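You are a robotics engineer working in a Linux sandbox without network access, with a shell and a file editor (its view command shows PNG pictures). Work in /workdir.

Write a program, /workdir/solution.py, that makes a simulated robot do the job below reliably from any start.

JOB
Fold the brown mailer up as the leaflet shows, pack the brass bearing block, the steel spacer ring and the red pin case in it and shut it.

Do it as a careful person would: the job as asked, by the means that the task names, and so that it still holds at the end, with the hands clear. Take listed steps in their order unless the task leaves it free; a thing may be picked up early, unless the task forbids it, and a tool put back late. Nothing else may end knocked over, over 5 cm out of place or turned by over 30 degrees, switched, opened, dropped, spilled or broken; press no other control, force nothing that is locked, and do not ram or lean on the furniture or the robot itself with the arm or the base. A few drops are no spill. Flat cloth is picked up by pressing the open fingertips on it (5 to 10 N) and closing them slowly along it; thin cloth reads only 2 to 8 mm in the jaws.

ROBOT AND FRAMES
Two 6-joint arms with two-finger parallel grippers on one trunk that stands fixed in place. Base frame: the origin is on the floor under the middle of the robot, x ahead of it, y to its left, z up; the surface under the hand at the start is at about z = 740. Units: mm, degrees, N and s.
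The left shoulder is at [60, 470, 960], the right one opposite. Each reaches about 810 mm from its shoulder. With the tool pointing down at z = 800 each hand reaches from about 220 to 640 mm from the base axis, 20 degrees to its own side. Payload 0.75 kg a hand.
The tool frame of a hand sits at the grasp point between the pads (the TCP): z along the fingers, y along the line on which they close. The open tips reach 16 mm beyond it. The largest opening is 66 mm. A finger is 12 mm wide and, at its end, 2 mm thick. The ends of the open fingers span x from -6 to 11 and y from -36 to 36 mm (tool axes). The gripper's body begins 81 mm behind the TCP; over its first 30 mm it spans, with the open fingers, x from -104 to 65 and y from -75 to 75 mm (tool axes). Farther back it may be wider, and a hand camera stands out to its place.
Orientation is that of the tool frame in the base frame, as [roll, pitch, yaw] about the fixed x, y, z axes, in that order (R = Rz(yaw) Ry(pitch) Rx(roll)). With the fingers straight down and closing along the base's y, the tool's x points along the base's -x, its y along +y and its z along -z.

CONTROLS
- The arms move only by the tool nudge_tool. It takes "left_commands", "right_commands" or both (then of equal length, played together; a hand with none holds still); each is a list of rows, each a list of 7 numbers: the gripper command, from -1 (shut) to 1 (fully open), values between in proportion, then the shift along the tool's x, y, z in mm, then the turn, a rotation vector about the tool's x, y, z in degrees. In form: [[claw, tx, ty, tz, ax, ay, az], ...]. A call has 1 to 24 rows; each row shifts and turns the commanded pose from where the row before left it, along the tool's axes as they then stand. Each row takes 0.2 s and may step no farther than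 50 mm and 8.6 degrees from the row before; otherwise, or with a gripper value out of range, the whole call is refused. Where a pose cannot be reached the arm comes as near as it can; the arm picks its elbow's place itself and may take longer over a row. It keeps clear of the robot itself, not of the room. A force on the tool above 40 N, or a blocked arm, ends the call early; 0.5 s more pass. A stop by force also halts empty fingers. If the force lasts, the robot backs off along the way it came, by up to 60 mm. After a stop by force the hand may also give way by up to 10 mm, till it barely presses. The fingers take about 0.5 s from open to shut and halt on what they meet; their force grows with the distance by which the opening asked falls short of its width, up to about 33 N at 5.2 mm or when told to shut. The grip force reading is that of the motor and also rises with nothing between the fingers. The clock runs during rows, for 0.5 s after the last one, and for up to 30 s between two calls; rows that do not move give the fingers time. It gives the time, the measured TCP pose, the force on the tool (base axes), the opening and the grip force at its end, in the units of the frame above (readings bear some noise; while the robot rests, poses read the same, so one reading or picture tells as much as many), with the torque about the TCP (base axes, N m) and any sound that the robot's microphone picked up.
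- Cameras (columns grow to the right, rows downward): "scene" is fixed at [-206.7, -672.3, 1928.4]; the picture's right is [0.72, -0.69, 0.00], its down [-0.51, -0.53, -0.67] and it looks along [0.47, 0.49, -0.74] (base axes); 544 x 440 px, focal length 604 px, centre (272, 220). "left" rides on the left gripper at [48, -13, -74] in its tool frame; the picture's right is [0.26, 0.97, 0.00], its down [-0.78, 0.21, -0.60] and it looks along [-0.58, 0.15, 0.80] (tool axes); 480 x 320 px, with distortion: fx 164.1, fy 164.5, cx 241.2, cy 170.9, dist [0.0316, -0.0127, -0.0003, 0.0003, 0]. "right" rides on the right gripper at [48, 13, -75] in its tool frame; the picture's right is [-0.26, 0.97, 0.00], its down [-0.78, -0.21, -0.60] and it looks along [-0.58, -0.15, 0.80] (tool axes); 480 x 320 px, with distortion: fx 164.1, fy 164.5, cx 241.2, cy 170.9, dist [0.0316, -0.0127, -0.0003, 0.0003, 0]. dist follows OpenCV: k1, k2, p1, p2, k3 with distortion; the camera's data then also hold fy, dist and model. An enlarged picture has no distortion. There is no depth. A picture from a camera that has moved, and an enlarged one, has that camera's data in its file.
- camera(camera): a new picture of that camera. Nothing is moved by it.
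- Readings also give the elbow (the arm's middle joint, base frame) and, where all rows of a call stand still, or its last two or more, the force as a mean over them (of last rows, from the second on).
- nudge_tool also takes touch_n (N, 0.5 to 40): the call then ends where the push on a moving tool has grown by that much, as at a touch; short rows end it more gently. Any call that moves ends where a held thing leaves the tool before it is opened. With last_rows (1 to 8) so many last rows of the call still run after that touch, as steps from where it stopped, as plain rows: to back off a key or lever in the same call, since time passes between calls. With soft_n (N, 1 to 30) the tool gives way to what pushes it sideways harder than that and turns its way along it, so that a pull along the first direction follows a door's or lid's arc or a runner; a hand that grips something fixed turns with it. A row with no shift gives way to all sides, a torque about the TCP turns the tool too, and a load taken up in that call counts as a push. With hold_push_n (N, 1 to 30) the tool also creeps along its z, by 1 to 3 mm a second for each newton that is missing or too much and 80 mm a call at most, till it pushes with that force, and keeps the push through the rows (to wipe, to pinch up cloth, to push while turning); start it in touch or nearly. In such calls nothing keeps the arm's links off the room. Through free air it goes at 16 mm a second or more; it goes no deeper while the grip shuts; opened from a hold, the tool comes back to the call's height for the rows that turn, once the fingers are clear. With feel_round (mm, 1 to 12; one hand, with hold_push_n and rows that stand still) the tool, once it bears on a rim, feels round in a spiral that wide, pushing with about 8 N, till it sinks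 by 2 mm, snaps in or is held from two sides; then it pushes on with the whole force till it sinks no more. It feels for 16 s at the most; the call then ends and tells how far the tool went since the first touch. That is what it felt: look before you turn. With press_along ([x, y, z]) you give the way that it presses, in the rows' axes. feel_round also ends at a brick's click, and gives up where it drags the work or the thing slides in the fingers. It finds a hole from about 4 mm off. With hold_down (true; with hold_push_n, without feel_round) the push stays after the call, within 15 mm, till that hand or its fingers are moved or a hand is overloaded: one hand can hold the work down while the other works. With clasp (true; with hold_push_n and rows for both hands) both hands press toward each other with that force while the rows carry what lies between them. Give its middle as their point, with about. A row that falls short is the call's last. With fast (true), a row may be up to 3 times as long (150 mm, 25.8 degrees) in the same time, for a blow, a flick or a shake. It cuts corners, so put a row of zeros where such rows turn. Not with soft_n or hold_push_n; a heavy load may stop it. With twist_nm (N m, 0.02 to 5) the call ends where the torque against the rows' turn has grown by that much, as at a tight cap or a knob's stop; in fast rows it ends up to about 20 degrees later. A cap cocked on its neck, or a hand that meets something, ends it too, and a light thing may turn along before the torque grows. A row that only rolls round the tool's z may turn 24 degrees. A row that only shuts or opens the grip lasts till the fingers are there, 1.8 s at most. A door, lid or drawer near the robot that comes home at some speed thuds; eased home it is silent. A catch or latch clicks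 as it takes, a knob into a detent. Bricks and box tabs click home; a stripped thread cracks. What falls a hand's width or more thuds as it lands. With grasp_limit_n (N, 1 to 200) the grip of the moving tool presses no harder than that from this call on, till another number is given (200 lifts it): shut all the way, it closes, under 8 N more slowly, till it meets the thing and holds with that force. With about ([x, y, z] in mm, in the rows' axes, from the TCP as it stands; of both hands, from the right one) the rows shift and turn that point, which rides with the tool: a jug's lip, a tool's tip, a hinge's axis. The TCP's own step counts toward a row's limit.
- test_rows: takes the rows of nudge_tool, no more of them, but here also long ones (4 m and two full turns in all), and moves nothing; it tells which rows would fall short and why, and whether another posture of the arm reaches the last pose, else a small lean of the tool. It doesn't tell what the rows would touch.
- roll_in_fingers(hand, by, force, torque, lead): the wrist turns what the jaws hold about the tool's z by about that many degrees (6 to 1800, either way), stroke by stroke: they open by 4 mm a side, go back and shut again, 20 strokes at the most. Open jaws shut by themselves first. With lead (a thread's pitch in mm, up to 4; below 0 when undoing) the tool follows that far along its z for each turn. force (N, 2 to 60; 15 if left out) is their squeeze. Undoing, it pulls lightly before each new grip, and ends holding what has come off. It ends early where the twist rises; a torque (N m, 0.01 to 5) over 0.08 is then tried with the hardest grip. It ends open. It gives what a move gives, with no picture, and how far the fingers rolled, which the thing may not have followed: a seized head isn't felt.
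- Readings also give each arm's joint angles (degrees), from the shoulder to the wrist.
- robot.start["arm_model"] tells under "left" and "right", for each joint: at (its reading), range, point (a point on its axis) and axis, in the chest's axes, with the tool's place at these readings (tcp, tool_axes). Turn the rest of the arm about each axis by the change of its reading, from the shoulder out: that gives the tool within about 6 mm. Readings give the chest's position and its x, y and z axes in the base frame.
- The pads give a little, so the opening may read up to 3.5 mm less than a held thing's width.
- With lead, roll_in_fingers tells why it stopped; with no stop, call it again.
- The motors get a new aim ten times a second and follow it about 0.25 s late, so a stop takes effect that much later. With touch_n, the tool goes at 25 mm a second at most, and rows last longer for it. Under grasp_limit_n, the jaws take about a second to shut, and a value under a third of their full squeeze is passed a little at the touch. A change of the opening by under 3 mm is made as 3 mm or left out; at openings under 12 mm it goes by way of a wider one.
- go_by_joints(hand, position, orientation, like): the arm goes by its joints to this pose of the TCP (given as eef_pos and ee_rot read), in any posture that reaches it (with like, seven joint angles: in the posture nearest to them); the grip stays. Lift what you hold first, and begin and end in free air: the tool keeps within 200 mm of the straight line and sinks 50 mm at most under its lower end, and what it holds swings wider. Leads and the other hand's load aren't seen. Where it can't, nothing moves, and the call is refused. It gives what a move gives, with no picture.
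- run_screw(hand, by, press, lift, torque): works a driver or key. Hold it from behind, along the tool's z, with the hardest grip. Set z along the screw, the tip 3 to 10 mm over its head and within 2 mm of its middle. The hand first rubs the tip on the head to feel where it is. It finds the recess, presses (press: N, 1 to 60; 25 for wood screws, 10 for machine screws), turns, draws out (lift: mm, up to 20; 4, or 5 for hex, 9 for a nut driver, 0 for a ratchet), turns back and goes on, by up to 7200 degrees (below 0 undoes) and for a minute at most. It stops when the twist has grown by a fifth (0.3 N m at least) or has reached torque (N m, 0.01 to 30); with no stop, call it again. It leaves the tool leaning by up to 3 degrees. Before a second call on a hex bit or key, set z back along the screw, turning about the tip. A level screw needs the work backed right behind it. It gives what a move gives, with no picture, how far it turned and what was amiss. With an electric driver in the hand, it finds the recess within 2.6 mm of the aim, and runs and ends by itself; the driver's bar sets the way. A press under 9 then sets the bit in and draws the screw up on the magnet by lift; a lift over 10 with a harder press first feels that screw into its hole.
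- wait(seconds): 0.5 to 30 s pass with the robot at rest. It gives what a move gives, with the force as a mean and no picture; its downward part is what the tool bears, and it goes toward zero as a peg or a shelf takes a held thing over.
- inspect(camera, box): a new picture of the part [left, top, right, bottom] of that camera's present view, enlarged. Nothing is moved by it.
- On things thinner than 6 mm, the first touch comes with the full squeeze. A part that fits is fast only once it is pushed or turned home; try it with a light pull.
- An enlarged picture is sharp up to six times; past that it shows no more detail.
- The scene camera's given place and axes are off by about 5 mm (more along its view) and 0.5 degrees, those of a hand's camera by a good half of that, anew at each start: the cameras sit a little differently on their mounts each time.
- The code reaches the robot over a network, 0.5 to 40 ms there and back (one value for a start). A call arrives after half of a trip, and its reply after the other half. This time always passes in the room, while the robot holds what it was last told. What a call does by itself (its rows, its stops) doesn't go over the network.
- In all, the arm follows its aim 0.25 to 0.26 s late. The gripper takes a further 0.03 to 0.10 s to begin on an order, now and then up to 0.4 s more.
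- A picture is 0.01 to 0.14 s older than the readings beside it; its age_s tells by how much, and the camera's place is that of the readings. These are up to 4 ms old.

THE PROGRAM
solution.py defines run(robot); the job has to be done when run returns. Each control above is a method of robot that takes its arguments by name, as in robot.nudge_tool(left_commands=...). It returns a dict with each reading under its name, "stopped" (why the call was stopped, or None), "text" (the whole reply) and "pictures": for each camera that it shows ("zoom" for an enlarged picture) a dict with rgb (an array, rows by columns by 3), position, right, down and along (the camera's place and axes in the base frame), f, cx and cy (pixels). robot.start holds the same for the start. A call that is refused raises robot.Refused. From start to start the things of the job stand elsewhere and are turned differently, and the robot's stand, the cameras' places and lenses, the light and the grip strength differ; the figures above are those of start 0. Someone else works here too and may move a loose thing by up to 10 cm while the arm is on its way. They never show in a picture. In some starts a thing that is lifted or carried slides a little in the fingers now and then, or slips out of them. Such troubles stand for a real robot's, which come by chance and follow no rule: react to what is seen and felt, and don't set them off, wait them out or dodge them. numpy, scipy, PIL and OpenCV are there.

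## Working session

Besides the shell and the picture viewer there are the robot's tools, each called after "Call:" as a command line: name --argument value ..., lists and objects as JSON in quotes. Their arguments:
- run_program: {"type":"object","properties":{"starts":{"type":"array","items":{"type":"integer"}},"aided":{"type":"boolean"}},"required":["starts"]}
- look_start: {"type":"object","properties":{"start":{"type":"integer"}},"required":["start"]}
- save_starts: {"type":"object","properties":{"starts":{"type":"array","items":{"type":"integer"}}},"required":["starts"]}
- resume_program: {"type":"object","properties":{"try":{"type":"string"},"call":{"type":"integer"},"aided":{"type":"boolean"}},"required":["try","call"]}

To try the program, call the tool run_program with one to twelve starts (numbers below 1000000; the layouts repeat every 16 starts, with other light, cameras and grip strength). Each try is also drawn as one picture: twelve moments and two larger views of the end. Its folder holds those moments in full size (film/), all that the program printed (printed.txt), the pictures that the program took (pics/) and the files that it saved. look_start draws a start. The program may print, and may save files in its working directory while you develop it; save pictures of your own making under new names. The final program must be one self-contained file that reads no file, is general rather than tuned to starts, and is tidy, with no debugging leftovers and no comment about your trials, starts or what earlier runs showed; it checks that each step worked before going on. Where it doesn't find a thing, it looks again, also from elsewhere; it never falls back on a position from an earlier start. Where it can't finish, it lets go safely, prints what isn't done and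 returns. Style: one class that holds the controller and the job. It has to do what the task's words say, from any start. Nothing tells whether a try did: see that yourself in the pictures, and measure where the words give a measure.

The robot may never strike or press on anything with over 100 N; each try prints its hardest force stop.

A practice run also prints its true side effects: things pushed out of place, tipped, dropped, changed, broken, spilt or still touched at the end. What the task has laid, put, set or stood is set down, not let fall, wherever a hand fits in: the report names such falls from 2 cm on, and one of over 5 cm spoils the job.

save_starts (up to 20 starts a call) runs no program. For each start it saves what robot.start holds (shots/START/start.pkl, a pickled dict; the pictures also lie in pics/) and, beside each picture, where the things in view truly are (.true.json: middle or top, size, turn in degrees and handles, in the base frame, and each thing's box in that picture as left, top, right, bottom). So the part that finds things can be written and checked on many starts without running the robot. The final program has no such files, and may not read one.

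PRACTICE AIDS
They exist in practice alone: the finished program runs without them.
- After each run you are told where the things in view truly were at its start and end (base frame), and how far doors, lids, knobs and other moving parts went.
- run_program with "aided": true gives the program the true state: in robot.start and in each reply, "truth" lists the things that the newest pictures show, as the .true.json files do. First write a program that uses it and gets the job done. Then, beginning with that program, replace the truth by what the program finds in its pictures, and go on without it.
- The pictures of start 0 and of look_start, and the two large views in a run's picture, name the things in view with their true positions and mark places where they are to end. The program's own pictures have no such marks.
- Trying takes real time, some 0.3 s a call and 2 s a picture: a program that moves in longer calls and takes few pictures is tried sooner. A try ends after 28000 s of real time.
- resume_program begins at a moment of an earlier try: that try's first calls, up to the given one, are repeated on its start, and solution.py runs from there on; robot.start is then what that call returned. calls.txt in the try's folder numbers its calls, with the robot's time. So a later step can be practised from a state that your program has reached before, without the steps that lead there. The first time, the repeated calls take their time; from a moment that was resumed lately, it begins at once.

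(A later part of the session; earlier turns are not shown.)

```bash
cd /workdir && sed -n 1,250p src/d_job.py
```

```text
    # ------------------------------------------------------- basic handlings

    def standby(self, hand):
        """The pose, beside and above the mailer, from which a hand's camera looks at it."""
        centre = frame(origin=(np.clip(self.shape["x"], 310, 430), np.clip(self.shape["y"], -70, 70), TABLE))
        return self.pose(hand, (20, 280, 200), 90, 60, 0, centre)

    def reach(self, poses, grip):
        """Go to poses by way of the standby places, where the hands have room to turn."""
        places = {hand: self.standby(hand)[:3, 3] for hand in poses}
        self.move({hand: frame(self.aim[hand][:3, :3], place) for hand, place in places.items()}, mm=42)
        for hand in self.adrift & set(poses):
            self.swing(hand, self.standby(hand))
        self.travel({hand: frame(poses[hand][:3, :3], place) for hand, place in places.items()}, dict.fromkeys(poses, grip))
        self.move(poses, mm=42)

    def retire(self, *hands):
        self.reach({hand: self.standby(hand) for hand in hands}, 66)

    def mailer_views(self, *hands):
        return [self.view("scene", carry(self.box, (60, 0, 30)))] + [self.view(hand) for hand in hands]

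    def look(self, **spreads):
        """Stand back and measure the mailer's place and the named hinges; search for it if it is not where it was."""
        self.retire(*HANDS)
        expected = dict(self.shape)
        if self.fit_mailer(self.mailer_views(*HANDS), **spreads):
            return
        self.shape = expected
        self.search_mailer(self.overlook())
        self.retire(*HANDS)
        if not self.fit_mailer(self.mailer_views(*HANDS), **(self.free_hinges() | spreads)):
            raise Trouble("the mailer does not look as it should")

    def free_hinges(self):
        """The spreads of all hinges that may have moved."""
        free = {"front", "back", "lid"} | {name for name in HINGES if 5 < self.shape[name] < 85}
        free |= {hand + " outer" for hand in HANDS if hand + " top" in free}
        return {name: LOOSE for name in HINGES if name in free}

    def glance(self, *hands, **spreads):
        """Measure the mailer from where the hands are."""
        if not self.fit_mailer(self.mailer_views(*hands), **spreads):
            raise Trouble("the mailer is not where it should be")

    def overlook(self):
        """Take both hands up to the table's sides; gives pictures of the whole table."""
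        for hand in HANDS:
            self.swing(hand, self.pose(hand, (320, 480, 1020), 90, 90, 90, np.eye(4)))
        return self.table_views()

    def table_views(self):
        return [self.view("scene", (480, 300 * s, TABLE)) for s in (1, -1)] + [self.view(hand) for hand in HANDS]

    def survey(self):
        """Find the flat blank, use it to gauge the arms and the cameras, and find the items."""
        table = self.overlook()
        found = self.search_blank(self.view("scene"))
        if not found:
            raise Trouble("the blank is not to be seen")
        self.shape.update(found)
        views = [self.view("scene", carry(self.box, (80, 0, 0)), 310)]
        self.fit_mailer(views)
        centre = frame(origin=(max(self.shape["x"], 290), self.shape["y"], TABLE))
        for stance in (((70, 210, 170), 90, 81, 90), ((160, 150, 120), 60, 39, 110), ((30, 210, 110), 90, 39, 90),
                       ((90, 170, 130), 90, 57, 0), ((70, 150, 140), 153, 64, -106)):
            self.move({hand: self.pose(hand, *stance, centre) for hand in HANDS}, rest=1)
            views += [self.view(hand) for hand in HANDS]
        self.calibrate(views)
        for name in ITEMS:
            if not self.spot(name, *table):
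                self.find(name)

    def require(self, hinge, low, high=180):
        if not low <= self.shape[hinge] <= high:
            raise Trouble(f"the {hinge} panel stands at {self.shape[hinge]:.0f} degrees")

    def resting(self, hand, pose, height):
        """A pose shifted up or down till the fingertips' lowest corner is at a height over the table."""
        half = self.grip[hand] / 2 + 1.5
        lowest = carry(pose, [(x, y, 0) for x in (-5, 5) for y in (-half, half)])[:, 2].min()
        return frame(origin=(TABLE + height - lowest) * Z) @ pose

    def lower_tip(self, hand, *stance, opening=66):
        """The pose with the lower finger's tip at a point."""
        pose = self.pose(hand, *stance)
        return pose @ frame(origin=(opening / 2 + 1) * np.sign(pose[2, 1]) * Y)

    def hold(self, hand, x, y, elevation, force, above=40, height=CARD, azimuth=90):
        """Press the mailer down with the shut fingertips, from the hand's own side."""
        self.grip[hand] = 0
        pose = self.pose(hand, (x, y, 0), azimuth, elevation, 90)
        self.reach({hand: self.resting(hand, pose, height + above)}, 0)
        self.move({hand: self.resting(hand, pose, height + 8)})
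        self.move({hand: self.resting(hand, pose, height - 0.5)}, mm=5)
        self.bear_down(force, hand)

    def bear_down(self, force, *hands):
        """Sink till the fingers rest on something, and press on it."""
        for _ in range(4):
            spots = {hand: frame(origin=(self.where(hand) - self.aim[hand])[2, 3] * Z) @ self.aim[hand] for hand in hands}
            self.move(spots, pushes=dict.fromkeys(hands, -force * Z))
            if max((spots[hand] - self.where(hand))[2, 3] for hand in hands) < 0.15 * force:
                return

    def pry(self, hand, hinge, azimuth, radius, angle, force, roll, above=60):
        """Break the crease of a flap that lies flat: press a pad on its edge and lift it by friction."""
        def at(reach, angle, height=0):
            return self.lower_tip(hand, hinge + reach * way(azimuth, angle) + height * Z, azimuth, 78, roll)

        def inward(angle):
            return -way(azimuth, angle, SIDE[hand])

        def press(path, forces, mm):
            against = [bearing - 0.7 * np.multiply(force, (1, 1, 0)) for force in forces]
            self.move({hand: path, holder: self.aim[holder]}, pushes={hand: forces, holder: against}, mm=mm)

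        holder = OTHER[hand]
        bearing = self.push[holder][2] * Z
        self.reach({hand: at(radius + 16, 0, above)}, 66)
        self.move({hand: at(radius + 13, 0, 7)})
        self.settle(hand, within=2)
        press([at(radius + 13, 0, -1), at(radius - 2, 0, -1), at(radius - 2, 0)],
              [-3 * Z, -2 * Z + 4 * inward(0), -Z + force * inward(0)], 3.5)
        self.show('edge', *HANDS)
        angles = np.linspace(0, angle, 6)[1:]
        press([at(radius - 2, a) for a in angles], [1.5 * Z + force * inward(a) for a in angles], 4)
        self.show('pried', *HANDS)
        press([at(radius, angle), at(radius + 20, angle - 4)], np.zeros((2, 3)), 32)

    def pinch(self, hand, force=200):
        """Shut a hand on a panel."""
        self.move({}, {hand: 0}, rest=4, grasp_limit_n=force)
        if self.now[hand + "_grip_width"] < 1:
            raise Trouble(f"the {hand} hand has missed its panel")

    def let_go(self, *hands, height=60):
        self.move({hand: [self.aim[hand], self.shifted(hand, height * Z)] for hand in hands})

    def withdraw(self, hand, distance):
        """Ease off, and draw a hand back along its fingers."""
        self.move({hand: [self.aim[hand], self.shifted(hand, 9 * Z), self.shifted(hand, 9 * Z) @ frame(origin=-distance * Z)]})

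    def in_notch(self, hand, along, across, height):
        """The pose of shut fingertips between back ear and wing: upright, but for a lean that the arm's reach needs."""
        pose = self.pose(hand, (along, across, 0), 90, 90, 90)
        inward = (self.arm[hand]["points"][0] - pose[:3, 3]) * (1, 1, 0)
        lean = np.clip((np.linalg.norm(inward) - 535) / 3.3, 0, 50)
        return self.resting(hand, turn(np.cross(Z, unit(inward)), lean, pose[:3, 3]) @ pose, height)

    def slide(self, x, y, yaw):
        """Slide the flat blank to a place, caged by fingertips that wipe over the table."""
        def poses(along, across, heights):
            return {hand: self.in_notch(hand, along, across, height) for hand, height in zip(HANDS, np.broadcast_to(heights, 2))}

        self.grip = dict.fromkeys(HANDS, 0)
        self.travel(poses(148.5, 139, 60))
        self.move(poses(148.5, 139, 9))
        self.settle(*HANDS, within=1.5)
        self.move(poses(147, 133, -2.5), mm=4)
        table = np.array([(self.where(hand) - self.aim[hand])[2, 3] for hand in HANDS]) - 2.5
        self.move(poses(147, 133, table))
        self.adrift.update(HANDS)
        self.move(poses(143, 118, table), mm=4, hold_push_n=1.5)
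        start = np.array([self.shape[name] for name in PLACE])
        shift = (x, y, yaw) - start
        shift += np.clip(shift, (0, -9, -1.5), (0, 9, 1.5))  # for the play in the notches
        for share in (1 / 3, 2 / 3, 1):
            self.shape.update(zip(PLACE, (start + share * shift).tolist()))
            self.move(poses(143, 118, table), mm=6, degrees=2, hold_push_n=1.5)
        self.show('slid', *HANDS)
        self.move({hand: [poses(145, 127, 6)[hand], poses(146, 132, 70)[hand]] for hand in HANDS})

    # ------------------------------------------------------------------- job

    def on_lid(self, hand, angle, y=80, wing=0):
        """The pose in which a hand pinches the lid across its wing, with the back wall at an angle."""
        return self.pose(hand, (214, y, CARD / 2), 80, 0, -90, self.box @ folded(hand + " wing", angle, 0, wing))

    def pinch_lid(self, hand):
        back, wing = self.shape["back"], max(0, self.shape[hand + " wing"] - 12)
        self.reach({hand: self.on_lid(hand, back, 200, wing)}, 50)
        self.move({hand: [self.on_lid(hand, back, 110, wing), self.on_lid(hand, back)]}, mm=24)
        self.pinch(hand, 15)
        self.shape[hand + " wing"] = min(9, self.shape[hand + " wing"])

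    def lift_back(self):
        """Get a finger under the left wing, lift lid and back wall with the wing caged in the jaws, and take hold of the lid."""
        def under(y, z, elevation, angle=0, opening=66):
            pose = self.lower_tip("left", (218, y, z), 90, elevation, -90, opening=opening)
            return self.box @ folded("back", angle) @ np.linalg.inv(self.box) @ pose

        if self.shape["left wing"] < 7:
            self.hold("right", 215, 5, 60, force=12, above=70)
            self.glance("left")
            self.pry("left", np.array([218, 97.3, 0]), 90, 63.7, 33, 7.5, 90)
            self.let_go(*HANDS, height=40)
        self.hold("right", -10, 87, 44, force=9, above=30)
        self.travel({"left": under(185, 90, 50)}, {"left": 66})
        self.move({"left": under(185, 40, 38)})
        self.glance("left", **{"left wing": 8})
        self.require("left wing", 5)
        self.move({"left": [under(172, 6, 38), under(155, 4.5, 38), under(124, 4.5, 38)]}, mm=8)
        lift = ((120, -1, 34, 8, 42), (105, -1, 25, 16, 24), (90, -1, 15, 28, 17), (78, -1, 8, 40, 16))
        self.move({"left": [under(*step) for step in lift]}, {"left": [step[-1] for step in lift]}, mm=12)
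        self.show('40', *HANDS)
        self.move({"left": [self.on_lid("left", angle) for angle in (65, 85, 103)]})
        self.pinch("left", 15)
        self.shape["left wing"] = 9
        self.show('pinch', *HANDS)
        self.move({"left": [self.on_lid("left", angle) for angle in (90, 76)]})
        self.withdraw("right", 130)

    def raise_back(self):
        """Stand the back wall up, draw the mailer out by it, and bend it right over, so that it stays up."""
        if self.shape["back"] < 35:
            self.lift_back()
        else:
            self.pinch_lid("left")
        self.shape.update(x=462, y=15, yaw=6)
        self.move({"left": self.on_lid("left", 76)}, mm=16)
        self.move({"left": [self.on_lid("left", angle) for angle in (85, 100, 115, 130, 147)]})
        self.show('147', 'left')
        self.call("wait", seconds=7)
        self.move({"left": [self.on_lid("left", angle) for angle in (130, 115, 100, 82)]})
        self.release("left", 50, self.on_lid("left", 82, 200))
        self.shape.update(back=80, y=10, yaw=3)
        self.look(back=8, lid=5)
        self.require("back", 66)

    def raise_front(self):
        """Tip the floor up by the lid to get a finger under the front wall, and bend that right over, so that it stays up."""
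        def at(x, z, elevation):
            return self.lower_tip("left", (x, 22, z), 180, elevation, -90, opening=opening)

        def on_arc(angle, radius, elevation):
            x, _, z = carry(folded("front", angle), (-66.5 - radius, 0, -2))
            return at(x, z, elevation)

        def sweep(*angles):
            self.move({"left": [on_arc(angle, 54, min(62, 44 + angle / 7)) for angle in angles]}, mm=9,
                      pushes={"left": [angle / 50 * way(0, 90 - angle) for angle in angles]})

        def tipped(angle):
            return self.box @ folded("back", -angle) @ np.linalg.inv(self.box) @ level

        flat = self.shape["front"] < 20
        opening = 66 if flat else 0
        self.pinch_lid("right")
        self.shape.update(x=458, y=-15, yaw=-11)
```

```bash
cd /workdir && sed -n 251,484p src/d_job.py
```

```text
        self.move({"right": self.on_lid("right", self.shape["back"])}, mm=12, degrees=3)
        self.reach({"left": at(-152, 60, 60)}, opening)
        self.glance("left")
        level = self.aim["right"]
        if flat:
            self.move({"right": [tipped(angle) for angle in (8, 16, 23)]}, mm=12)
            self.peek('scene'); self.show('tipped', *HANDS)
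            self.move({"left": [at(-150, 5, 58), at(-126, 4.5, 54)]}, mm=12)
            self.move({"right": [tipped(angle) for angle in (16, 8, 5)]}, mm=12)
        self.release("right", 50, self.aim["right"] @ frame(origin=-120 * Z))
        if flat:
            self.hold("right", -25, 77, 44, force=6)
            self.glance("left", front=8)
            self.require("front", 4.5)
            self.move({"left": [on_arc(angle, 56, 50) for angle in (8, 22, 42, 22)]}, mm=9)
            self.peek('scene'); self.show('broken', *HANDS)
            self.let_go("right", height=30)
        self.hold("right", 28, 91, 44, force=9)
        self.glance("left", front=8)
        sweep(*[angle for angle in (25, 50, 80, 110, 132) if angle > self.shape["front"] - 25])
        self.show('132', *HANDS)
        self.shape["front"] = 122
        self.glance("left")
        sweep(140, 152)
        self.peek('scene'); self.show('152', *HANDS)
        self.call("wait", seconds=16)
        self.peek('scene'); self.show('held', *HANDS)
        self.move({"left": [on_arc(120, 54, 60), on_arc(90, 54, 55), on_arc(62, 58, 55), on_arc(55, 130, 70)]}, mm=16)
        self.withdraw("right", 130)
        self.shape["front"] = 80
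        self.look(front=8, back=4)
        self.require("front", 66)

    def on_front(self, hand, angle, radius=54):
        """The pose in which a hand pinches the front wall from above, with the wall at an angle."""
        return self.pose(hand, (-66.5 - radius, 52, CARD / 2), 152, 0, 90, self.box @ folded("front", angle))

    def clamp_front(self, hand, angle=85, **place):
        """Pinch the front wall, draw the mailer to a place, and bear down on it to steady it for the other hand."""
        self.reach({hand: self.on_front(hand, self.shape["front"], 150)}, 40)
        self.move({hand: self.on_front(hand, self.shape["front"])}, mm=20)
        self.pinch(hand, 20)
        self.shape.update(place)
        self.move({hand: self.on_front(hand, angle)}, mm=12, degrees=3)
        self.move({hand: self.aim[hand]}, pushes={hand: -9 * Z})
        self.shape["front"] = angle
        self.show('clamp', hand)

    def clamp_lid(self, hand):
        """Pinch the lid and bear down on it, to steady the mailer and its back wall."""
        self.pinch_lid(hand)
        angles = np.linspace(self.shape["back"], 93, 4)
        self.move({hand: [self.on_lid(hand, angle) for angle in angles]}, pushes={hand: [-6 * way(0, angle) for angle in angles]}, mm=10)
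        self.show('lid', hand)

    def release(self, hand, opening, *path):
        """Open a hand while it eases off, and take it away."""
        shares = [0.8, 0.6, 0.3, 0] + [0] * len(path)
        self.move({hand: [self.aim[hand]] * 4 + list(path)}, {hand: opening}, pushes={hand: np.outer(shares, self.push[hand] @ self.box[:3, :3])})

    def unclamp_lid(self, hand):
        self.release(hand, 50, self.on_lid(hand, 87, 200))

    def unclamp(self, hand):
        self.release(hand, 32, self.shifted(hand, (-12, 0, 90)))

    def fold_ear(self, hand, end):
        """Bend an ear right round into the box and keep it there, so that it stays nearly square."""
        e = {"front": -1, "back": 1}[end]

        def on_arc(angle, radius=44, rise=0):
            point = carry(folded(f"left {end} ear", self.shape[end] + 3, angle), (79 * e, 104.8 + radius, -5)) + rise * Z
            share = np.clip(angle / 143, 0, 1)
            return self.pose(hand, point, 90 - e * (18 - 30 * share), 44, 35 * share - 132)

        self.reach({hand: on_arc(-10, 120, 60)}, 0)
        self.move({hand: [on_arc(-15, 85), on_arc(-22, 48)]})
        self.shape[f"{hand} {end} ear"] = 78
        self.move({hand: [on_arc(angle) for angle in (10, 40, 70, 100, 125, 141 - 5 * e)]}, mm=12)
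        self.show(end + ' ear', hand)
        self.call("wait", seconds=6)
        self.move({hand: [on_arc(120), on_arc(85), on_arc(55, 60), on_arc(25, 110, 50)]})

    def fold_ears(self, hand):
        ears = {f"{hand} {end} ear": 10 for end in ("front", "back")}
        self.clamp_front(OTHER[hand], x=450, y=0, yaw=0)
        self.glance(hand, front=4)
        for end in ("front", "back"):
            if self.shape[f"{hand} {end} ear"] < 65:
                self.fold_ear(hand, end)
        self.unclamp(OTHER[hand])
        self.look(front=5, back=5, **ears)
        for ear in ears:
            self.require(ear, 65)

    def side_pose(self, hand, y, z, elevation, finger, x=-10):
        """A pose for work on a side wall, leaning away from the lid, with the outer (1) or inner (-1) fingertip at a point."""
        lean = turn(Y, -np.interp(z, (27, 48), (20.5, 27)) * min(1, elevation / 90), np.array([x, 0, z]))
        pose = self.pose(hand, (x, y, z), 90, elevation, 90, self.box @ lean)
        return pose @ frame(origin=finger * np.sign(pose[:3, 1] @ self.box[:3, :3] @ way(270, 90 - elevation, SIDE[hand])) * Y)

    def raise_side(self, hand):
        """While the other hand tips the mailer up, get a finger under a side flap, and stand that up against the ears."""
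        def on_arc(angle, radius):
            return self.side_pose(hand, *carry(folded("left outer", angle), (0, 108.3 + radius, -1))[1:], 38, 34)

        other = OTHER[hand]
        level = self.aim[other]
        self.reach({hand: self.side_pose(hand, 285, 30, 38, 34)}, 66)
        self.glance(hand)
        self.move({other: self.box @ turn(Y, 9, 68 * X) @ np.linalg.inv(self.box) @ level}, mm=12, degrees=3)
        self.peek('scene'); self.show('tipped', *HANDS)
        self.move({hand: [self.side_pose(hand, y, z, 38, 34) for y, z in ((272, 5), (244, 4.5))]}, mm=10)
        self.move({other: [level, level]}, pushes={other: [0 * Z, -9 * Z]}, mm=12, degrees=3)
        self.peek('scene'); self.show('lowered', *HANDS)
        self.move({hand: self.side_pose(hand, 226, 4.5, 38, 34)}, mm=10)
        self.show('scoop', hand)
        self.shape[hand + " outer"] = 48
        self.move({hand: [on_arc(angle, 118) for angle in (20, 40, 60, 80, 100)]}, mm=16)
        self.show('up', hand)
        self.call("wait", seconds=3)
        self.move({hand: [on_arc(75, 118), on_arc(50, 120), on_arc(30, 130), on_arc(25, 195)]})
        self.glance(hand, **{hand + " outer": 10, hand + " top": 8})
        self.require(hand + " outer", 30)

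    def bend_side(self, hand):
        """Push the side flap up again and bend its inner wall level across the ears."""
        def on_inner(outer, fold, radius, elevation, off=2):
            point = carry(folded("left inner", outer, min(fold, 90), max(fold - 90, 0)), (0, 188.1 + radius, -off))
            return self.side_pose(hand, *point[1:], elevation, -34)

        outer, fold = self.shape[hand + " outer"], self.shape[hand + " top"] + self.shape[hand + " inner"]
        self.shape.update({hand + " outer": 90, hand + " top": 42, hand + " inner": 38})
        if fold < 65:
            self.move({hand: [on_inner(outer, fold, 110, 50, 25), on_inner(outer, fold, 35, 50, 22)]}, {hand: 66})
            self.move({hand: [on_inner((outer + 92) / 2, fold, 30, 52), on_inner(92, fold + 10, 26, 60),
                              on_inner(92, 50, 23, 72), on_inner(92, 80, 22, 84)]}, mm=14)
        else:  # creased that far, the inner wall gives no leverage: the outer finger has to stand the flap up
            path = ((150, 40, 38, 66), (125, 52, 42, 66), (112, 58, 48, 62), (112, 59, 62, 50), (113, 60, 74, 40))
            self.move({hand: self.side_pose(hand, 215, 35, 38, 33)}, {hand: 66})
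            self.move({hand: [self.side_pose(hand, y, z, elevation, opening / 2) for y, z, elevation, opening in path]},
                      {hand: [step[3] for step in path]}, mm=14)
        self.shape.update({hand + " front ear": 90, hand + " back ear": 90})
        self.peek('scene'); self.show('flat', hand)

    def close_side(self, hand):
        """Roll the inner wall down with one finger while the other backs the outer wall, and work its tabs into their slots.

        With the double wall squeezed, tilting the hand inward draws the inner wall down.
        """
        roll = ((83, 70, 84, 50), (84, 60, 84, 42), (85, 48, 86, 35), (87, 36, 93, 31), (93, 27, 101, 27))
        roll = [step for step in roll if step[3] < self.grip[hand]]
        self.move({hand: [self.side_pose(hand, y, z, elevation, -opening / 2) for y, z, elevation, opening in roll]},
                  {hand: [step[3] for step in roll]}, mm=5, grasp_limit_n=200)
        self.peek('scene'); self.show('rolled', hand)
        self.move({hand: self.side_pose(hand, 108, 27, 102, 0)}, {hand: 0}, mm=2, rest=4)
        self.peek('scene'); self.show('squeezed', hand)
        for _ in range(4):
            if self.clicks:
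                break
            self.move({hand: self.side_pose(hand, 104, 27, 86, 0)}, degrees=3)
            self.peek('scene'); self.show('back', hand)
            self.move({hand: [self.side_pose(hand, 107, 27, 99, 0), self.side_pose(hand, 113, 27, 108, 0)]},
                      pushes={hand: -5 * Z}, degrees=2)
            self.peek('scene'); self.show('sheared', hand)
        if not self.clicks:
            raise Trouble(f"the {hand} tabs did not click home")
        self.move({}, {hand: 45}, rest=1)
        self.move({hand: [self.side_pose(hand, 105, 40, 92, 0), self.side_pose(hand, 105, 110, 88, 0)]})
        self.shape.update({f"{hand} {name}": 90 for name in ("outer", "top", "inner", "front ear", "back ear")}, front=88, back=90)

    def clamp_side(self, hand):
        """Pinch a finished side wall and bear down on it."""
        self.reach({hand: self.side_pose(hand, 105, 110, 88, 0)}, 45)
        self.move({hand: self.side_pose(hand, 105, 40, 90, 0)})
        self.pinch(hand)
        self.move({hand: self.where(hand)}, pushes={hand: -10 * Z})

    def is_latched(self, hand):
        return self.shape[hand + " top"] == self.shape[hand + " inner"] == 90

    def fold_side(self, hand):
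        """Make a double side wall, with the other hand steadying the mailer."""
        other = OTHER[hand]
        first = not self.is_latched(other)
        if self.is_latched(hand):
            return
        self.clamp_front(other, 92, x=450, y=0, yaw=0)
        self.clicks = 0
        if self.shape[hand + " outer"] < 30:
            self.raise_side(hand)
        else:
            self.reach({hand: self.side_pose(hand, 240, 90, 45, 33)}, 66)
            self.glance(hand)
        self.bend_side(hand)
        self.unclamp(other)
        self.retire(other)
        if first:
            self.glance(other, back=5, front=4)
            self.clamp_lid(other)
        else:
            self.glance(other)
            self.clamp_side(other)
        self.close_side(hand)
        self.retire(hand)
        if first:
            self.unclamp_lid(other)
        else:
            self.move({other: self.aim[other]})
            self.release(other, 40, self.shifted(other, 80 * Z))
        self.look(front=4, back=4, **{hand + " outer": 4})
        if self.shape[hand + " outer"] < 82:
            self.shape.update({hand + " top": 50, hand + " inner": 55})
            raise Trouble(f"the {hand} side wall has sprung open")

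    def seat_sides(self):
        """Press both side walls down with the backs of the fingers, so that their tabs go all the way in."""
        def poses(y, z):
            return {hand: self.pose(hand, (-10, y, z), 90, 35, 90) for hand in HANDS}

        self.reach(poses(88, 105), 0)
        self.move(poses(88, 76), mm=8)
        self.bear_down(11, *HANDS)
        self.peek('scene'); self.show('seat', *HANDS)
        self.move({hand: [poses(88, 77)[hand], poses(98, 115)[hand]] for hand in HANDS})
        self.look(front=3, back=3, lid=4)

    def put_straight(self):
        """Draw the folded mailer back to its place, if it has strayed."""
        if max(abs(self.shape["x"] - 455) / 25, abs(self.shape["y"]) / 40, abs(self.shape["yaw"]) / 12) > 1:
            hand = "left" if self.shape["y"] > 0 else "right"
            self.clamp_front(hand, 90, x=450, y=0, yaw=0)
            self.unclamp(hand)
            self.look()
```

```bash
cd /workdir && cat src/e_pack.py src/f_lid.py src/g_work.py
```

```text
    # --------------------------------------------------------------- packing

    def on_item(self, place, lean, tilt=0, height=0):
        """The pose that grips an item at a place; the wrist leans back along the item and tilts to its side."""
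        x, y, yaw = place
        return (frame(rotation(yaw * Z), (x, y, TABLE + 5 + height)) @ turn(X, tilt) @ turn(Y, -lean)
                @ frame(np.diag([1.0, -1, -1])))

    def reaches(self, hand, *poses):
        """Whether the arm reaches poses with some room left in its joints."""
        try:
            found = np.array([self.posture(hand, pose) for pose in poses])
        except Trouble:
            return False
        low, high = self.arm[hand]["range"].T
        return np.minimum(found - low, high - found).min() > 5 and found[:, 4].min() > 15 and np.ptp(found, axis=0).max() < 60

    def choose_grip(self, hand, name):
        """The reachable way of gripping an item that is nearest to the one for packing: its turn, lean and tilt."""
        x, y, yaw = self.items[name]
        turns = range(0, 360, 20) if name == RING else (0, 180)
        ways = [(spin, lean, tilt) for spin in turns for lean in (LEAN, 0, -16, 30, -30, 37, -37)
                for tilt in ((0,) if name == RING else (0, 10, -10, 20, -20))]
        for spin, lean, tilt in sorted(ways, key=lambda w: abs(w[1] - LEAN) / 2 + abs(w[1]) / 3 + 5 * abs(w[2]) - cos(yaw + w[0] + 50 * SIDE[hand])):
            if self.reaches(hand, *(self.on_item((x, y, yaw + spin), lean, tilt, height) for height in (0, HOVER))):
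                return spin, lean, tilt
        raise Trouble(f"the {name} is out of reach")

    def find(self, name, hand=None):
        """Look for an item with a hand that is near it, then from more and more other places."""
        for rise in (0, 80) if hand else ():
            self.let_go(hand, height=rise)
            if self.spot(name, self.view(hand)):
                return
        self.retire(*HANDS)
        if self.spot(name, *self.table_views()) or self.spot(name, *self.overlook()):
            return
        for stance in (((450, 330, 1000), 90, 80, 90), ((340, 90, 1000), 120, 70, 60), ((330, 330, 980), 90, 75, 180)):
            for hand in HANDS:
                self.swing(hand, self.pose(hand, *stance, np.eye(4)))
                found = self.spot(name, self.view(hand))
                self.swing(hand, self.standby(hand))
                if found:
                    return
        raise Trouble(f"the {name} is not to be seen")

    def nearest_hand(self, name):
        return "left" if self.items[name][1] > self.shape["y"] else "right"

    def pick(self, hand, name):
        """Take an item up, looking at it on the way down; gives the grip's lean and tilt."""
        def seen(plan):
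            """The item's place, turned as the plan, if it still lies near that."""
            self.find(name, hand)
            x, y, yaw = self.items[name]
            place = np.array([x, y, plan[2] + (name != RING) * ((yaw - plan[2] + 90) % 180 - 90)])
            if np.abs(place - plan).max() < 22 and self.aim[hand][2, 3] < TABLE + HOVER + 20:
                return place

        for _ in range(6):
            spin, lean, tilt = self.choose_grip(hand, name)
            place = self.items[name] + (0, 0, spin)
            self.travel({hand: self.on_item(place, lean, tilt, HOVER + 50)}, {hand: 66})
            for height in (HOVER, 24):
                self.move({hand: self.on_item(place, lean, tilt, height)})
                place = seen(place)
                if place is None:
                    break
            else:
                self.move({hand: self.on_item(place, lean, tilt, 22)})
                self.settle(hand, within=1.5)
                self.move({hand: self.on_item(place, lean, tilt, 0.6 * abs(tilt))}, mm=12)
                self.show('down', hand)
                if (self.where(hand) - self.aim[hand])[2, 3] < 7:
                    self.move({}, {hand: 0}, rest=3, grasp_limit_n=200)
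                    if self.holds(hand):
                        self.load = name
                        self.move({hand: self.on_item(place, lean, tilt, 22)}, mm=16)
                        return lean, tilt
                    self.move({}, {hand: 66}, rest=1)
                self.let_go(hand, height=HOVER)
                self.find(name, hand)
            if self.aim[hand][2, 3] < TABLE + HOVER + 40:
                self.let_go(hand, height=50)
        raise Trouble(f"the {name} could not be picked up")

    def holds(self, hand):
        return self.now[hand + "_grip_width"] > 11

    def put(self, hand, place, lean, tilt, floor, opening, above):
        """Set the carried item down and leave it."""
        self.move({hand: self.on_item(place, lean, tilt, floor + 12)}, mm=24)
        self.move({hand: self.on_item(place, lean, tilt, floor - 1 + 0.3 * abs(tilt))}, mm=6)
        self.show('set', hand)
        self.items[self.load], self.load = np.array(place, float), None
        self.move({}, {hand: opening}, rest=1)
        self.move({hand: self.on_item(place, lean, tilt, above)})

    def park(self, hand, lean, tilt):
        """Set the carried item down at the table's side, turned so that it can be packed from there."""
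        name = self.load
        others = [self.items[other][:2] for other in ITEMS if other != name]
        spots = [np.array([x, SIDE[hand] * 435]) for x in (470, 380, 550, 320)]
        spot = max(spots, key=lambda spot: min(120, *(np.linalg.norm(spot - other) for other in others)))
        place = min(([*spot, flip - 40 * SIDE[hand]] for flip in (0, 180)),
                    key=lambda place: abs(self.posture(hand, self.on_item(place, lean, tilt, 22))[5] - self.goal[hand][5]))
        self.travel({hand: self.on_item(place, lean, tilt, 32)})
        self.put(hand, place, lean, tilt, 0, 66, HOVER)
        self.find(name, hand)
        self.let_go(hand, height=50)

    def set_aside(self, name):
        """See to it that an item lies clear of the room which the folding needs."""
        hand = self.nearest_hand(name)
        if abs(self.items[name][1]) < 395:
            self.park(hand, *self.pick(hand, name))
            self.travel({hand: self.standby(hand)})
        if abs(self.items[name][1]) < 395:
            raise Trouble(f"the {name} is still in the way")

    def is_packed(self, name):
        return (np.abs(carry(np.linalg.inv(self.box), (*self.items[name][:2], 0))[:2]) < (62, 97)).all()

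    def pack(self, name, x, y):
        """Put an item on the mailer's floor."""
        def over(x, y, height):
            return self.on_item([*carry(self.box, (x, y, 0))[:2], self.shape["yaw"]], LEAN, 0, height)

        if self.is_packed(name):
            return
        self.put_straight()
        hand = self.nearest_hand(name)
        s = SIDE[hand]
        grip = self.pick(hand, name)
        if grip != (LEAN, 0):
            self.park(hand, *grip)
            self.pick(hand, name)
        self.move({hand: self.shifted(hand, s * Y * max(0, 340 - s * (self.aim[hand][1, 3] - self.shape["y"])))})
        self.travel({hand: over(x - 10, 330 * s, 30)})
        self.move({hand: [over(x - 14, 250 * s, 40), over(x - 14, 180 * s, 96), over(x - 14, y, 96), over(x, y, 96)]})
        self.settle(hand, within=2)
        self.show('over', hand)
        self.put(hand, [*carry(self.box, (x, y, 0))[:2], self.shape["yaw"]], LEAN, 0, CARD, ITEMS[name][1] + 9, 100)
        self.move({}, {hand: 66}, rest=1)
        seen = self.spot(name, self.view(hand))
        self.move({hand: [over(x - 14, y, 110), over(x - 14, 300 * s, 110)]}, mm=42)
        self.retire(hand)
        if not seen:
            self.find(name)
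        if not self.is_packed(name):
            raise Trouble(f"the {name} is not in the mailer")

    # -------------------------------------------------------------------- lid

    def on_tuck(self, hand, angle, y=72):
        """The pose in which a hand pinches the tuck from the side, with the tuck at an angle."""
        bent = folded("tuck", self.shape["back"], self.shape["lid"], angle)
        return self.pose(hand, (308, y, CARD / 2), 90, 0, -90, self.box @ bent)

    def bend_tuck(self, hand):
        """Crease the tuck, no farther than square: what is left of its spring will keep the lid shut."""
        self.put_straight()
        start = self.shape["tuck"]
        self.reach({hand: self.on_tuck(hand, start, 180)}, 40)
        self.move({hand: self.on_tuck(hand, start)}, mm=24)
        self.pinch(hand)
        self.peek('scene'); self.show('pinch', hand)
        self.shape["tuck"] = 50
        self.move({hand: [self.on_tuck(hand, angle) for angle in np.linspace(start, 108, 6)]}, rest=5)
        self.peek('scene'); self.show('bent', hand)
        self.move({hand: [self.on_tuck(hand, angle) for angle in (90, 70, 52)]})
        self.move({}, {hand: 40}, rest=1)
        self.move({hand: self.on_tuck(hand, 52, 180)})
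        self.look(lid=5, tuck=10)
        self.require("tuck", 30)

    def bend_wing(self, hand):
        """Crease a wing: pinch it from above and turn the hand about the crease."""
        def pinch(angle, back=0):
            bent = folded(hand + " wing", self.shape["back"], self.shape["lid"], angle)
            return self.pose(hand, (226, 144, CARD / 2), 35, 0, 90, self.box @ bent) @ frame(origin=-back * Z)

        self.put_straight()
        start = self.shape[hand + " wing"]
        self.reach({hand: pinch(start, 55)}, 36)
        self.move({hand: pinch(start)}, mm=20)
        self.pinch(hand)
        self.peek('scene'); self.show('pinch', hand)
        self.shape[hand + " wing"] = 55
        self.move({hand: [pinch(angle) for angle in np.linspace(start, 110, 8)]}, degrees=5, rest=10)
        self.peek('scene'); self.show('bent', hand)
        self.move({hand: [pinch(angle) for angle in (95, 75, 56)]}, degrees=5)
        self.move({}, {hand: 30}, rest=1)
        self.move({hand: pinch(56, 60)})
        self.look(lid=4, **{hand + " wing": 10})
        self.require(hand + " wing", 35)

    def enter_wings(self):
        """Push both wings past square with one finger of each hand, and lower the lid with the other till they are inside."""
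        def pose(hand, lid, x, y, z, tilt, opening):
            rear = self.pose(hand, (x, y, z), 80, -tilt, -90, self.box @ folded("lid", self.shape["back"], lid))
            return rear @ frame(origin=opening / 2 * np.sign(rear[:3, 1] @ self.box[:3, :3] @ (-1, 0, -1)) * Y)

        def follow(*steps):
            self.move({hand: [pose(hand, *step) for step in steps] for hand in HANDS},
                      dict.fromkeys(HANDS, [step[-1] for step in steps]), mm=11)

        lid = self.shape["lid"]
        self.reach({hand: pose(hand, lid, 232, 194, -37, 0, 60) for hand in HANDS}, 60)
        follow((lid, 232, 147, -39, 0, 60), (lid, 232, 124, -25, 0, 60), (lid, 232, 99, -15, 0, 58), (lid, 232, 78, -2, 0, 43))
        self.peek('scene'); self.show('wings', *HANDS)
        follow(*[(angle, 232, 78, 0, 0, 42) for angle in np.linspace(lid, 48, 5)[1:]])
        self.peek('scene'); self.show('down', *HANDS)
        follow((51, 238, 78, 0, 20, 42), (55, 244, 80, 0, 38, 42), (63, 244, 80, 0, 38, 42), (71, 244, 80, 0, 38, 42))
        self.peek('scene'); self.show('down', *HANDS)
        self.snap()
        self.call("wait", seconds=4)
        follow((55, 244, 80, 0, 38, 42), (40, 244, 84, 0, 38, 42), (35, 244, 150, -40, 38, 42))
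        self.shape.update({"lid": 38, "left wing": 88, "right wing": 88})
        self.look(lid=16, tuck=8, **{hand + " wing": 6 for hand in HANDS})
        self.require("lid", 30)
        for hand in HANDS:
            self.require(hand + " wing", 78)

    def shut_lid(self):
        """With one hand bearing on a side wall, let the other steer the tuck behind the front wall and press the lid home."""
        def fingers(point, finger, elevation, opening):
            pose = self.pose("left", point, 180, elevation, -90)
            return pose @ frame(origin=finger * opening / 2 * np.sign(pose[2, 1]) * Y)

        def on_tuck(lid, tuck, radius, elevation, opening):
            return fingers(carry(folded("tuck", 90, lid, tuck), (268.8 + radius, 15, -1)), 1, elevation, opening)

        def on_top(lid, elevation=64, opening=66, off=1):
            return fingers(carry(folded("lid", 90, lid), (240, 15, -off)), -1, elevation, opening)

        def steer(pose, *steps, mm=7, push=0):
            self.move({"left": [pose(*step) for step in steps]}, {"left": [step[-1] for step in steps]}, {"left": push * X}, mm=mm)
            self.peek('scene'); self.show('tuck', *HANDS)
            self.snap(150)
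            if (self.where("left") - self.aim["left"])[2, 3] > 16:
                raise Trouble("the tuck has landed on the front wall")

        if self.shape["lid"] < 28:
            self.enter_wings()
        lid = self.shape["lid"] - 2
        if lid < 65:
            self.reach({"left": frame(origin=20 * Z) @ on_tuck(lid, 25, 48, 62, 66)}, 66)
            self.hold("right", -66, 101, 30, force=6, above=20, height=75, azimuth=100)
            self.peek('scene'); self.show('hold', 'right')
            steer(on_tuck, (lid, 30, 48, 64, 66), (lid, 62, 49, 68, 66), ((lid + 44) / 2, 78, 50, 70, 66),
                  (45, 95, 52, 68, 66), (46, 114, 52, 64, 60))
            self.glance("right")
            steer(on_tuck, (46, 117, 52, 64, 60), (53, 117, 47, 57, 52), (60, 116, 43, 50, 48), (68, 112, 36, 46, 46), push=2)
            steer(on_top, (73, 56, 46), (77, 66, 54), mm=3)
            self.withdraw("right", 60)
            self.peek('scene'); self.show('off', *HANDS)
        else:  # only the tuck, inside the front wall, can keep the lid this low
            self.reach({"left": on_top(min(lid, 83), off=50)}, 66)
        steer(on_top, (83, 66, 62), (90, 64, 66), mm=5)
        self.move({"left": on_top(91)}, pushes={"left": -5 * Z})
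        self.peek('scene'); self.show('press', 'left')
        self.call("wait", seconds=10)
        self.move({"left": [on_top(90), on_top(90, off=70)]})
        self.peek('scene'); self.show('up', *HANDS)
        self.shape.update(lid=88, tuck=92)
        self.look(lid=30, tuck=10)
        self.require("lid", 85)

    # -------------------------------------------------------------- whole job

    def centre_blank(self):
        for _ in range(4):
            self.look()
            if max(abs(self.shape["x"] - 285), abs(self.shape["y"]) / 2, 2 * abs(self.shape["yaw"])) < 9:
                return
            self.slide(285, 0, 0)
        raise Trouble("the blank does not slide into place")

    def back_off(self):
        """Set down what is carried, let go of the mailer and take the hands away."""
        for hand in HANDS:
            if self.load and self.holds(hand) and self.grip[hand] == 0:
                with contextlib.suppress(Trouble):
                    self.move({hand: self.shifted(hand, (TABLE + 5 - self.aim[hand][2, 3]) * Z)}, touch_n=20)
        self.load = None
        for hand in HANDS:
            width = self.now[hand + "_grip_width"]
            if width > 1.5 and self.grip[hand] == 0:
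                self.release(hand, min(66, width + 25))
            if np.linalg.norm((self.aim[hand] - self.standby(hand))[:3, 3]) > 60:
                self.withdraw(hand, 90)
        self.retire(*HANDS)

    def work(self):
        """Go through the steps; after a trouble, back off, look at everything again and repeat the step."""
        steps = self.steps()
        for number, (what, step, *arguments) in enumerate(steps):
            if self.skip(number): continue
            for attempt in range(ATTEMPTS):
                try:
                    if attempt:
                        self.back_off()
                        if number:
                            self.look(**self.free_hinges())
                    step(*arguments)
                    break
                except (Trouble, self.robot.Refused) as trouble:
                    print(f"Could not {what}: {trouble}")
                    self.debug(number)
            else:
                print("Not done:", ", ".join(what for what, *_ in steps[number:]))
                try:
                    self.back_off()
                except (Trouble, self.robot.Refused) as trouble:
                    print(f"Could not take the hands away: {trouble}")
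                return
            self.mark(number)
        print("The mailer is folded, packed and shut.")

    def steps(self):
        """The job's steps in their order: what each does, its method and that method's arguments."""
        return ([("find the things", self.survey)]
                + [(f"set the {name} aside", self.set_aside, name) for name in ITEMS]
                + [("centre the blank", self.centre_blank), ("raise the back wall", self.raise_back),
                   ("raise the front wall", self.raise_front)]
                + [(f"fold the {hand} ears in", self.fold_ears, hand) for hand in HANDS[::-1]]
                + [(f"fold the {hand} side wall", self.fold_side, hand) for hand in HANDS]
                + [("seat the side walls", self.seat_sides)]
                + [(f"pack the {name}", self.pack, name, *place) for name, place in PLACES.items()]
                + [("bend the tuck", self.bend_tuck, "left")]
                + [(f"bend the {hand} wing", self.bend_wing, hand) for hand in HANDS]
                + [("put the wings in", self.enter_wings), ("shut the lid", self.shut_lid)])
```

```bash
cd /workdir && cat src/wrap.py final.py build.py ed.py sm.sh dev/all.py
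```

```text
import pickle, sys, traceback
np.set_printoptions(precision=1,suppress=True,linewidth=250)
_LOG=open('log.txt','w') if not REPLICA else sys.stdout
def print(*a):
    _LOG.write(' '.join(str(x) for x in a)+'\n'); _LOG.flush()
TRUE={'front wall':'front','back wall':'back','lid':'lid','tuck flap':'tuck'}
SHORT={'front':'F','back':'B','lid':'lid','tuck':'tk'}
for _s in HANDS:
    for _n,_m,_k in (('outer wall','outer','O'),('wall top','top','T'),('inner wall','inner','I'),('front ear','front ear','fe'),('back ear','back ear','be'),('lid wing','wing','w')):
        TRUE[_s+' '+_n]=_s+' '+_m; SHORT[_s+' '+_m]=_s[0]+_k
class Dev(Packer):
    VERB=1; clicks=0
    def __init__(s,robot):
        key=(round(robot.start.get('time',-1),1),)+tuple(np.round(robot.start.get('left_eef_pos',[0])))
        s.marks={}; s.views=[]
        if STATES:
            k=min(STATES,key=lambda k:np.abs(np.array(k[1:])-key[1:]).sum()+abs(k[0]-key[0])); s.__dict__.update(pickle.loads(STATES[k])); s.robot=robot; s.now=robot.start
            s.overview['rgb']=np.zeros(s.overview['rgb'],np.uint8)
            if 'push' not in s.__dict__: s.push={h:np.zeros(3) for h in HANDS}; s.strain={h:np.zeros(6) for h in HANDS}
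        else:
            s.n=0; s.true={}; s.things={}; s.tch={}; s.tilt=0; s.miss=0; s.stage='start'; super().__init__(robot); s.note(robot.start)
    def note(s,r):
        for k,v in r.get('touched',{}).items():
            if '_fing' not in k[0] or k[1].startswith(('left_','right_')):
                if s.__dict__.setdefault('hits',{}).get(k,-9)<s.n-4: print('   HIT',s.n,s.caller(),k,round(v,1))
                s.hits[k]=s.n
            else: s.tch[k]=max(v,s.tch.get(k,0))
        for t in r.get('truth') or []:
            n=t['name']
            if n=='brown mailer': s.true.update(x=t['centre'][0],y=t['centre'][1],yaw=(t['yaw']+90+180)%360-180); s.tilt=t['tilt']; s.lift=t['centre'][2]-741.4
            elif n.startswith('brown mailer ') and 'now' in t: s.true[TRUE[n[13:]]]=t['now']
            elif 'centre' in t:
                o=s.things.get(n); s.things[n]=t
                if o and n!=s.__dict__.get('load') and np.linalg.norm(np.subtract(o['centre'],t['centre']))>(12 if n in ITEMS else 2) and s.VERB: print('   MOVED',s.n,n[:5],o['centre'],t['centre'],t['yaw'],t['tilt'])
        if r.get('stopped'): print('STOPPED',r['stopped'][:150])
        if s.VERB>2 and 'left_eef_pos' in r: print('TEXT',{k:v for k,v in r.items() if not k.startswith(('left_','right_','truth','pictures','chest','text'))},r['text'][:r['text'].find('left_eef_pos')][:600])
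        for k in r:
            if not k.startswith(('left_','right_','truth','pictures','chest','text','time','stopped','touched','arm_model','taken')) and 'times;' not in k and 'joints allow' not in k and 'stops so' not in k: print('   NOTE',s.n,k,str(r[k])[:150])
    def caller(s): return '>'.join(f'{f.name}:{f.lineno}' for f in traceback.extract_stack()[:-3] if f.name not in ('<module>','run','runsim','experiment','move','call','note'))
    def note_miss(s,hand,miss):
        s.miss=max(s.miss,miss)
        P=carry(s.aim[hand],[(x,y,z) for x,ys,zs in ((0,(-36,36),(0,)),(-34,(-77,77),(-89,-116)),(29,(-77,77),(-89,-116)),(-115,(-23,23),(-106,-151)),(75,(-25,25),(-80,-105)),(-35,(-35,35),(-230,)),(35,(-35,35),(-230,))) for y in ys for z in zs])
        P=P[(np.abs(P[:,1])<310)&(P[:,2]<1010)]
        if len(P):
            c=(645+(P[:,2]-740)*.73-P[:,0]).min()*.81
            if c<s.__dict__.get('near',(22,))[0]: s.near=(round(c),hand[0],s.n,[f.name for f in traceback.extract_stack() if f.name not in ('<module>','run','runsim','experiment','move','call','note','perform','rows_for','note_miss','work','chain_steps')][-3:])
    def call(s,c,**a):
        r=super().call(c,**a); s.n+=1; s.note(r); return r
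    def mark(s,name):
        if type(name) is int: s.done=name+1; name=str(name)
        s.call('wait',seconds=.5); s.stage=name
        if 'near' in s.__dict__: print('   NEAR',*s.__dict__.pop('near'))
        if REPLICA: print('MARK',name,s.n); return
        d={k:v for k,v in s.__dict__.items() if k not in ('robot','marks','now','views')}; d['overview']=dict(d['overview'],rgb=d['overview']['rgb'].shape)
        s.marks[name]=(s.n,(round(s.now['time'],1),)+tuple(float(v) for v in np.round(s.now['left_eef_pos'])),pickle.dumps(d)); pickle.dump(s.marks,open('marks.pkl','wb')); print('MARK',name,s.n,'t',s.now['time'])
    def fmt(s,d,every=False):
        old=s.__dict__.setdefault('shown',{}); ks=[k for k in HINGES if abs(d.get(k,0)-(0 if every else old.get(k,0)))>1.5]; old.update({k:d.get(k,0) for k in ks})
        return ' '.join(f'{SHORT[k]}{d[k]:.0f}' for k in ks)
    def show(s,tag,*hands):
        o=f'{s.n:3d} {tag:9s}'; B=np.linalg.inv(s.box)
        for h in hands:
            p=carry(B,s.where(h)[:3,3]); o+=f" {h[0]}{p.round().astype(int)} e{p-carry(B,s.aim[h][:3,3])} f{np.round(B[:3,:3]@s.now[h+'_contact_force']).astype(int)} g{s.now[h+'_grip_width']:.0f}".replace('  ',' ').replace('[ ','[')
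            if s.VERB>1: o+=f" q{s.read_angles(h).round().astype(int)}".replace('  ',' ').replace('  ',' ').replace('[ ','[')
        if 'x' in s.true:
            c=carry(B,[s.true['x'],s.true['y'],0]); o+=f" box({c[0]:.0f},{c[1]:.0f},{s.true['yaw']-s.shape['yaw']:.0f})"+(f' tilt{s.tilt:.0f}' if s.tilt>1.5 else '')+' '+s.fmt(s.true,tag=='all')
        if s.miss>1: o+=f' MISS{s.miss:.0f}'
        if s.tch and s.VERB>1: o+='\n        '+' '.join(f"{k[0][0]}{k[0][k[0].find('_'):]}>{k[1]}:{v:.1f}" for k,v in s.tch.items())
        s.tch={}; s.miss=0; print(o)
    def snap(s,half=200,at=(0,0,40)):
        if not REPLICA: s.view('scene',carry(s.box,at),half)
    def peek(s,*cams):
        if not REPLICA:
            for c in cams: s.call('camera',camera=c)
    def misfit(s,*a): s.mf=super().misfit(*a); return s.mf
    def fit_mailer(s,views,**k):
        s.mf=9; r=super().fit_mailer(views,**k); d=dict(zip({'x':0,'y':0,'yaw':0}|k,s.doubt))
        print(f'{s.n:3d} fit {s.mf:.2f}',' '.join(f"{SHORT.get(n,n)} {s.shape[n]:.0f}({s.shape[n]-s.true.get(n,np.nan):+.0f}"+(f"~{d[n]:.0f})" if d[n]>1.5 else ")") for n in d))
        if not r or s.mf>0.12: pickle.dump(dict(views=[dict(camera=v['camera'],lens=v['lens'],rgb=v['rgb'],eye=s.eye(v),cast=s.cast[v['camera']]) for v in views],shape=s.shape,true=s.true),open(f'fit{s.n:03d}.pkl','wb'))
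        return r
    def true_item(s,n): t=s.things[n]; return np.array([*t['centre'][:2],t['yaw']],float)
    def keep(s,view,tag):
        s.kept=s.__dict__.get('kept',0)+1
        pickle.dump(dict(tag=tag,camera=view['camera'],lens=view['lens'],rgb=view['rgb'],eye=s.eye(view),cast=s.cast[view['camera']],things=s.things,true=s.true),open(f'view{s.n:03d}.pkl','wb'))
    def spot(s,name,*views):
        if REPLICA: s.items[name]=s.true_item(name); return True
        r=super().spot(name,*views); t=s.things.get(name)
        if not r:
            for v in views[-1:]: s.keep(v,name)
        if t and (not r or np.abs((s.items[name]-s.true_item(name))[:2]).max()>9 or t['tilt']>5): print('   spot',s.n,name[:5],r,s.items.get(name),t['centre'],t['yaw'],t['tilt'])
        return r
    def skip(s,k): return k<s.__dict__.get('done',0) or k>s.last or (REPLICA and k==0)
    def debug(s,k):
        e=sys.exc_info()[1]; print('TROUBLE',k,'@',[f'{f.name}:{f.lineno}' for f in traceback.extract_tb(e.__traceback__)][1:4]); s.peek('scene'); s.show('all',*HANDS); s.snap()
    def chain_steps(s,last=99,tries=3):
        global ATTEMPTS
        ATTEMPTS=tries; s.last=last; s.work()
        s.peek('scene'); s.show('all'); print('END',*[(n[:5],carry(np.linalg.inv(s.box),s.things[n]['centre']).round().tolist(),s.things[n]['tilt']) for n in ITEMS if n in s.things])
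    if REPLICA:
        def survey(s):
            s.shape.update(s.true); s.items={n:s.true_item(n) for n in ITEMS}
            for h in HANDS: s.swing(h,s.standby(h))
        def view(s,*a): pass
        def glance(s,*a,**k): s.shape.update(s.true); return {n:.1 for n in s.shape}
        def look(s,*a,**k):
            s.retire(*HANDS); s.shape.update(s.true); return {n:.1 for n in s.shape}
def run(robot):
    b=Dev(robot)
    try: experiment(b)
    except Exception: print(traceback.format_exc()[-900:])
    print('time',b.now['time'])
    return b if REPLICA else None
"""Build the clean solution from src/ (dev hooks stripped)."""
import glob,re,sys
s=''.join(open(p).read() for p in sorted(glob.glob('src/[a-y]_*.py')))
s=s.replace("    def note_miss(self, hand, miss):\n        pass\n\n","")
s=re.sub(r"^ *(self\.(peek|show|snap|note_miss|debug|mark)\(.*|if self\.skip\(number\): continue)\n","",s,flags=re.M)
s=s.replace("angles, miss = self.solve(hand, self.aim[hand], self.goal[hand])","angles = self.solve(hand, self.aim[hand], self.goal[hand])[0]")
s=s.replace("x, self.doubt, count","x, _, count")
s+='''

def run(robot):
    Packer(robot).work()
'''
assert not re.search(r"self\.(peek|show|snap|note_miss|debug|mark|skip|doubt)\b",s)
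compile(s,'solution.py','exec')
open(sys.argv[1] if len(sys.argv)>1 else 'solution.py','w').write(s)
print(len(s.splitlines()),'lines')
import sys,pickle,glob
PARTS=sorted(glob.glob('src/[a-y]_*.py'))
def source(exp,states=None,replica=False):
    return ''.join(open(p).read() for p in PARTS)+f'\nSTATES={states!r}\nREPLICA={replica}\n'+open('src/wrap.py').read()+open(exp).read()
if __name__=='__main__':
    st={}
    for a in sys.argv[2:]:
        r,m=a.split(':')
        for d in sorted(glob.glob(f'runs/{r}*')):
            M=pickle.load(open(d+'/marks.pkl','rb'))
            if m in M: n,k,blob=M[m]; st[k]=blob; print(d[5:],'call',n)
    open('solution.py','w').write(source(sys.argv[1],st or None))
def sub(p,a,b,n=1):
    s=open(p).read(); assert s.count(a)>=1,(p,a); open(p,'w').write(s.replace(a,b) if n==0 else s.replace(a,b,n))
def between(p,a,b,new):
    s=open(p).read(); i=s.index(a); j=s.index(b,i) if b else len(s); open(p,'w').write(s[:i]+new+s[j:])
A,B,C,D,P,L,G,W=('src/'+n for n in 'a_head.py b_arm.py c_see.py d_job.py e_pack.py f_lid.py g_work.py wrap.py'.split())
n=${1:-$(ls runs | sort | tail -1 | cut -c1-3)}
for d in runs/${n}_*; do echo "== $d last $(grep MARK $d/log.txt | tail -1)"; grep -E 'Could|mailer is|STOPPED|MOVED.*leaf|spot|Error|reach|MISS' $d/log.txt | grep -v 'short by 0.0' | cut -c1-${2:-130} | head -${3:-5}; done
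def experiment(b): b.chain_steps()
```

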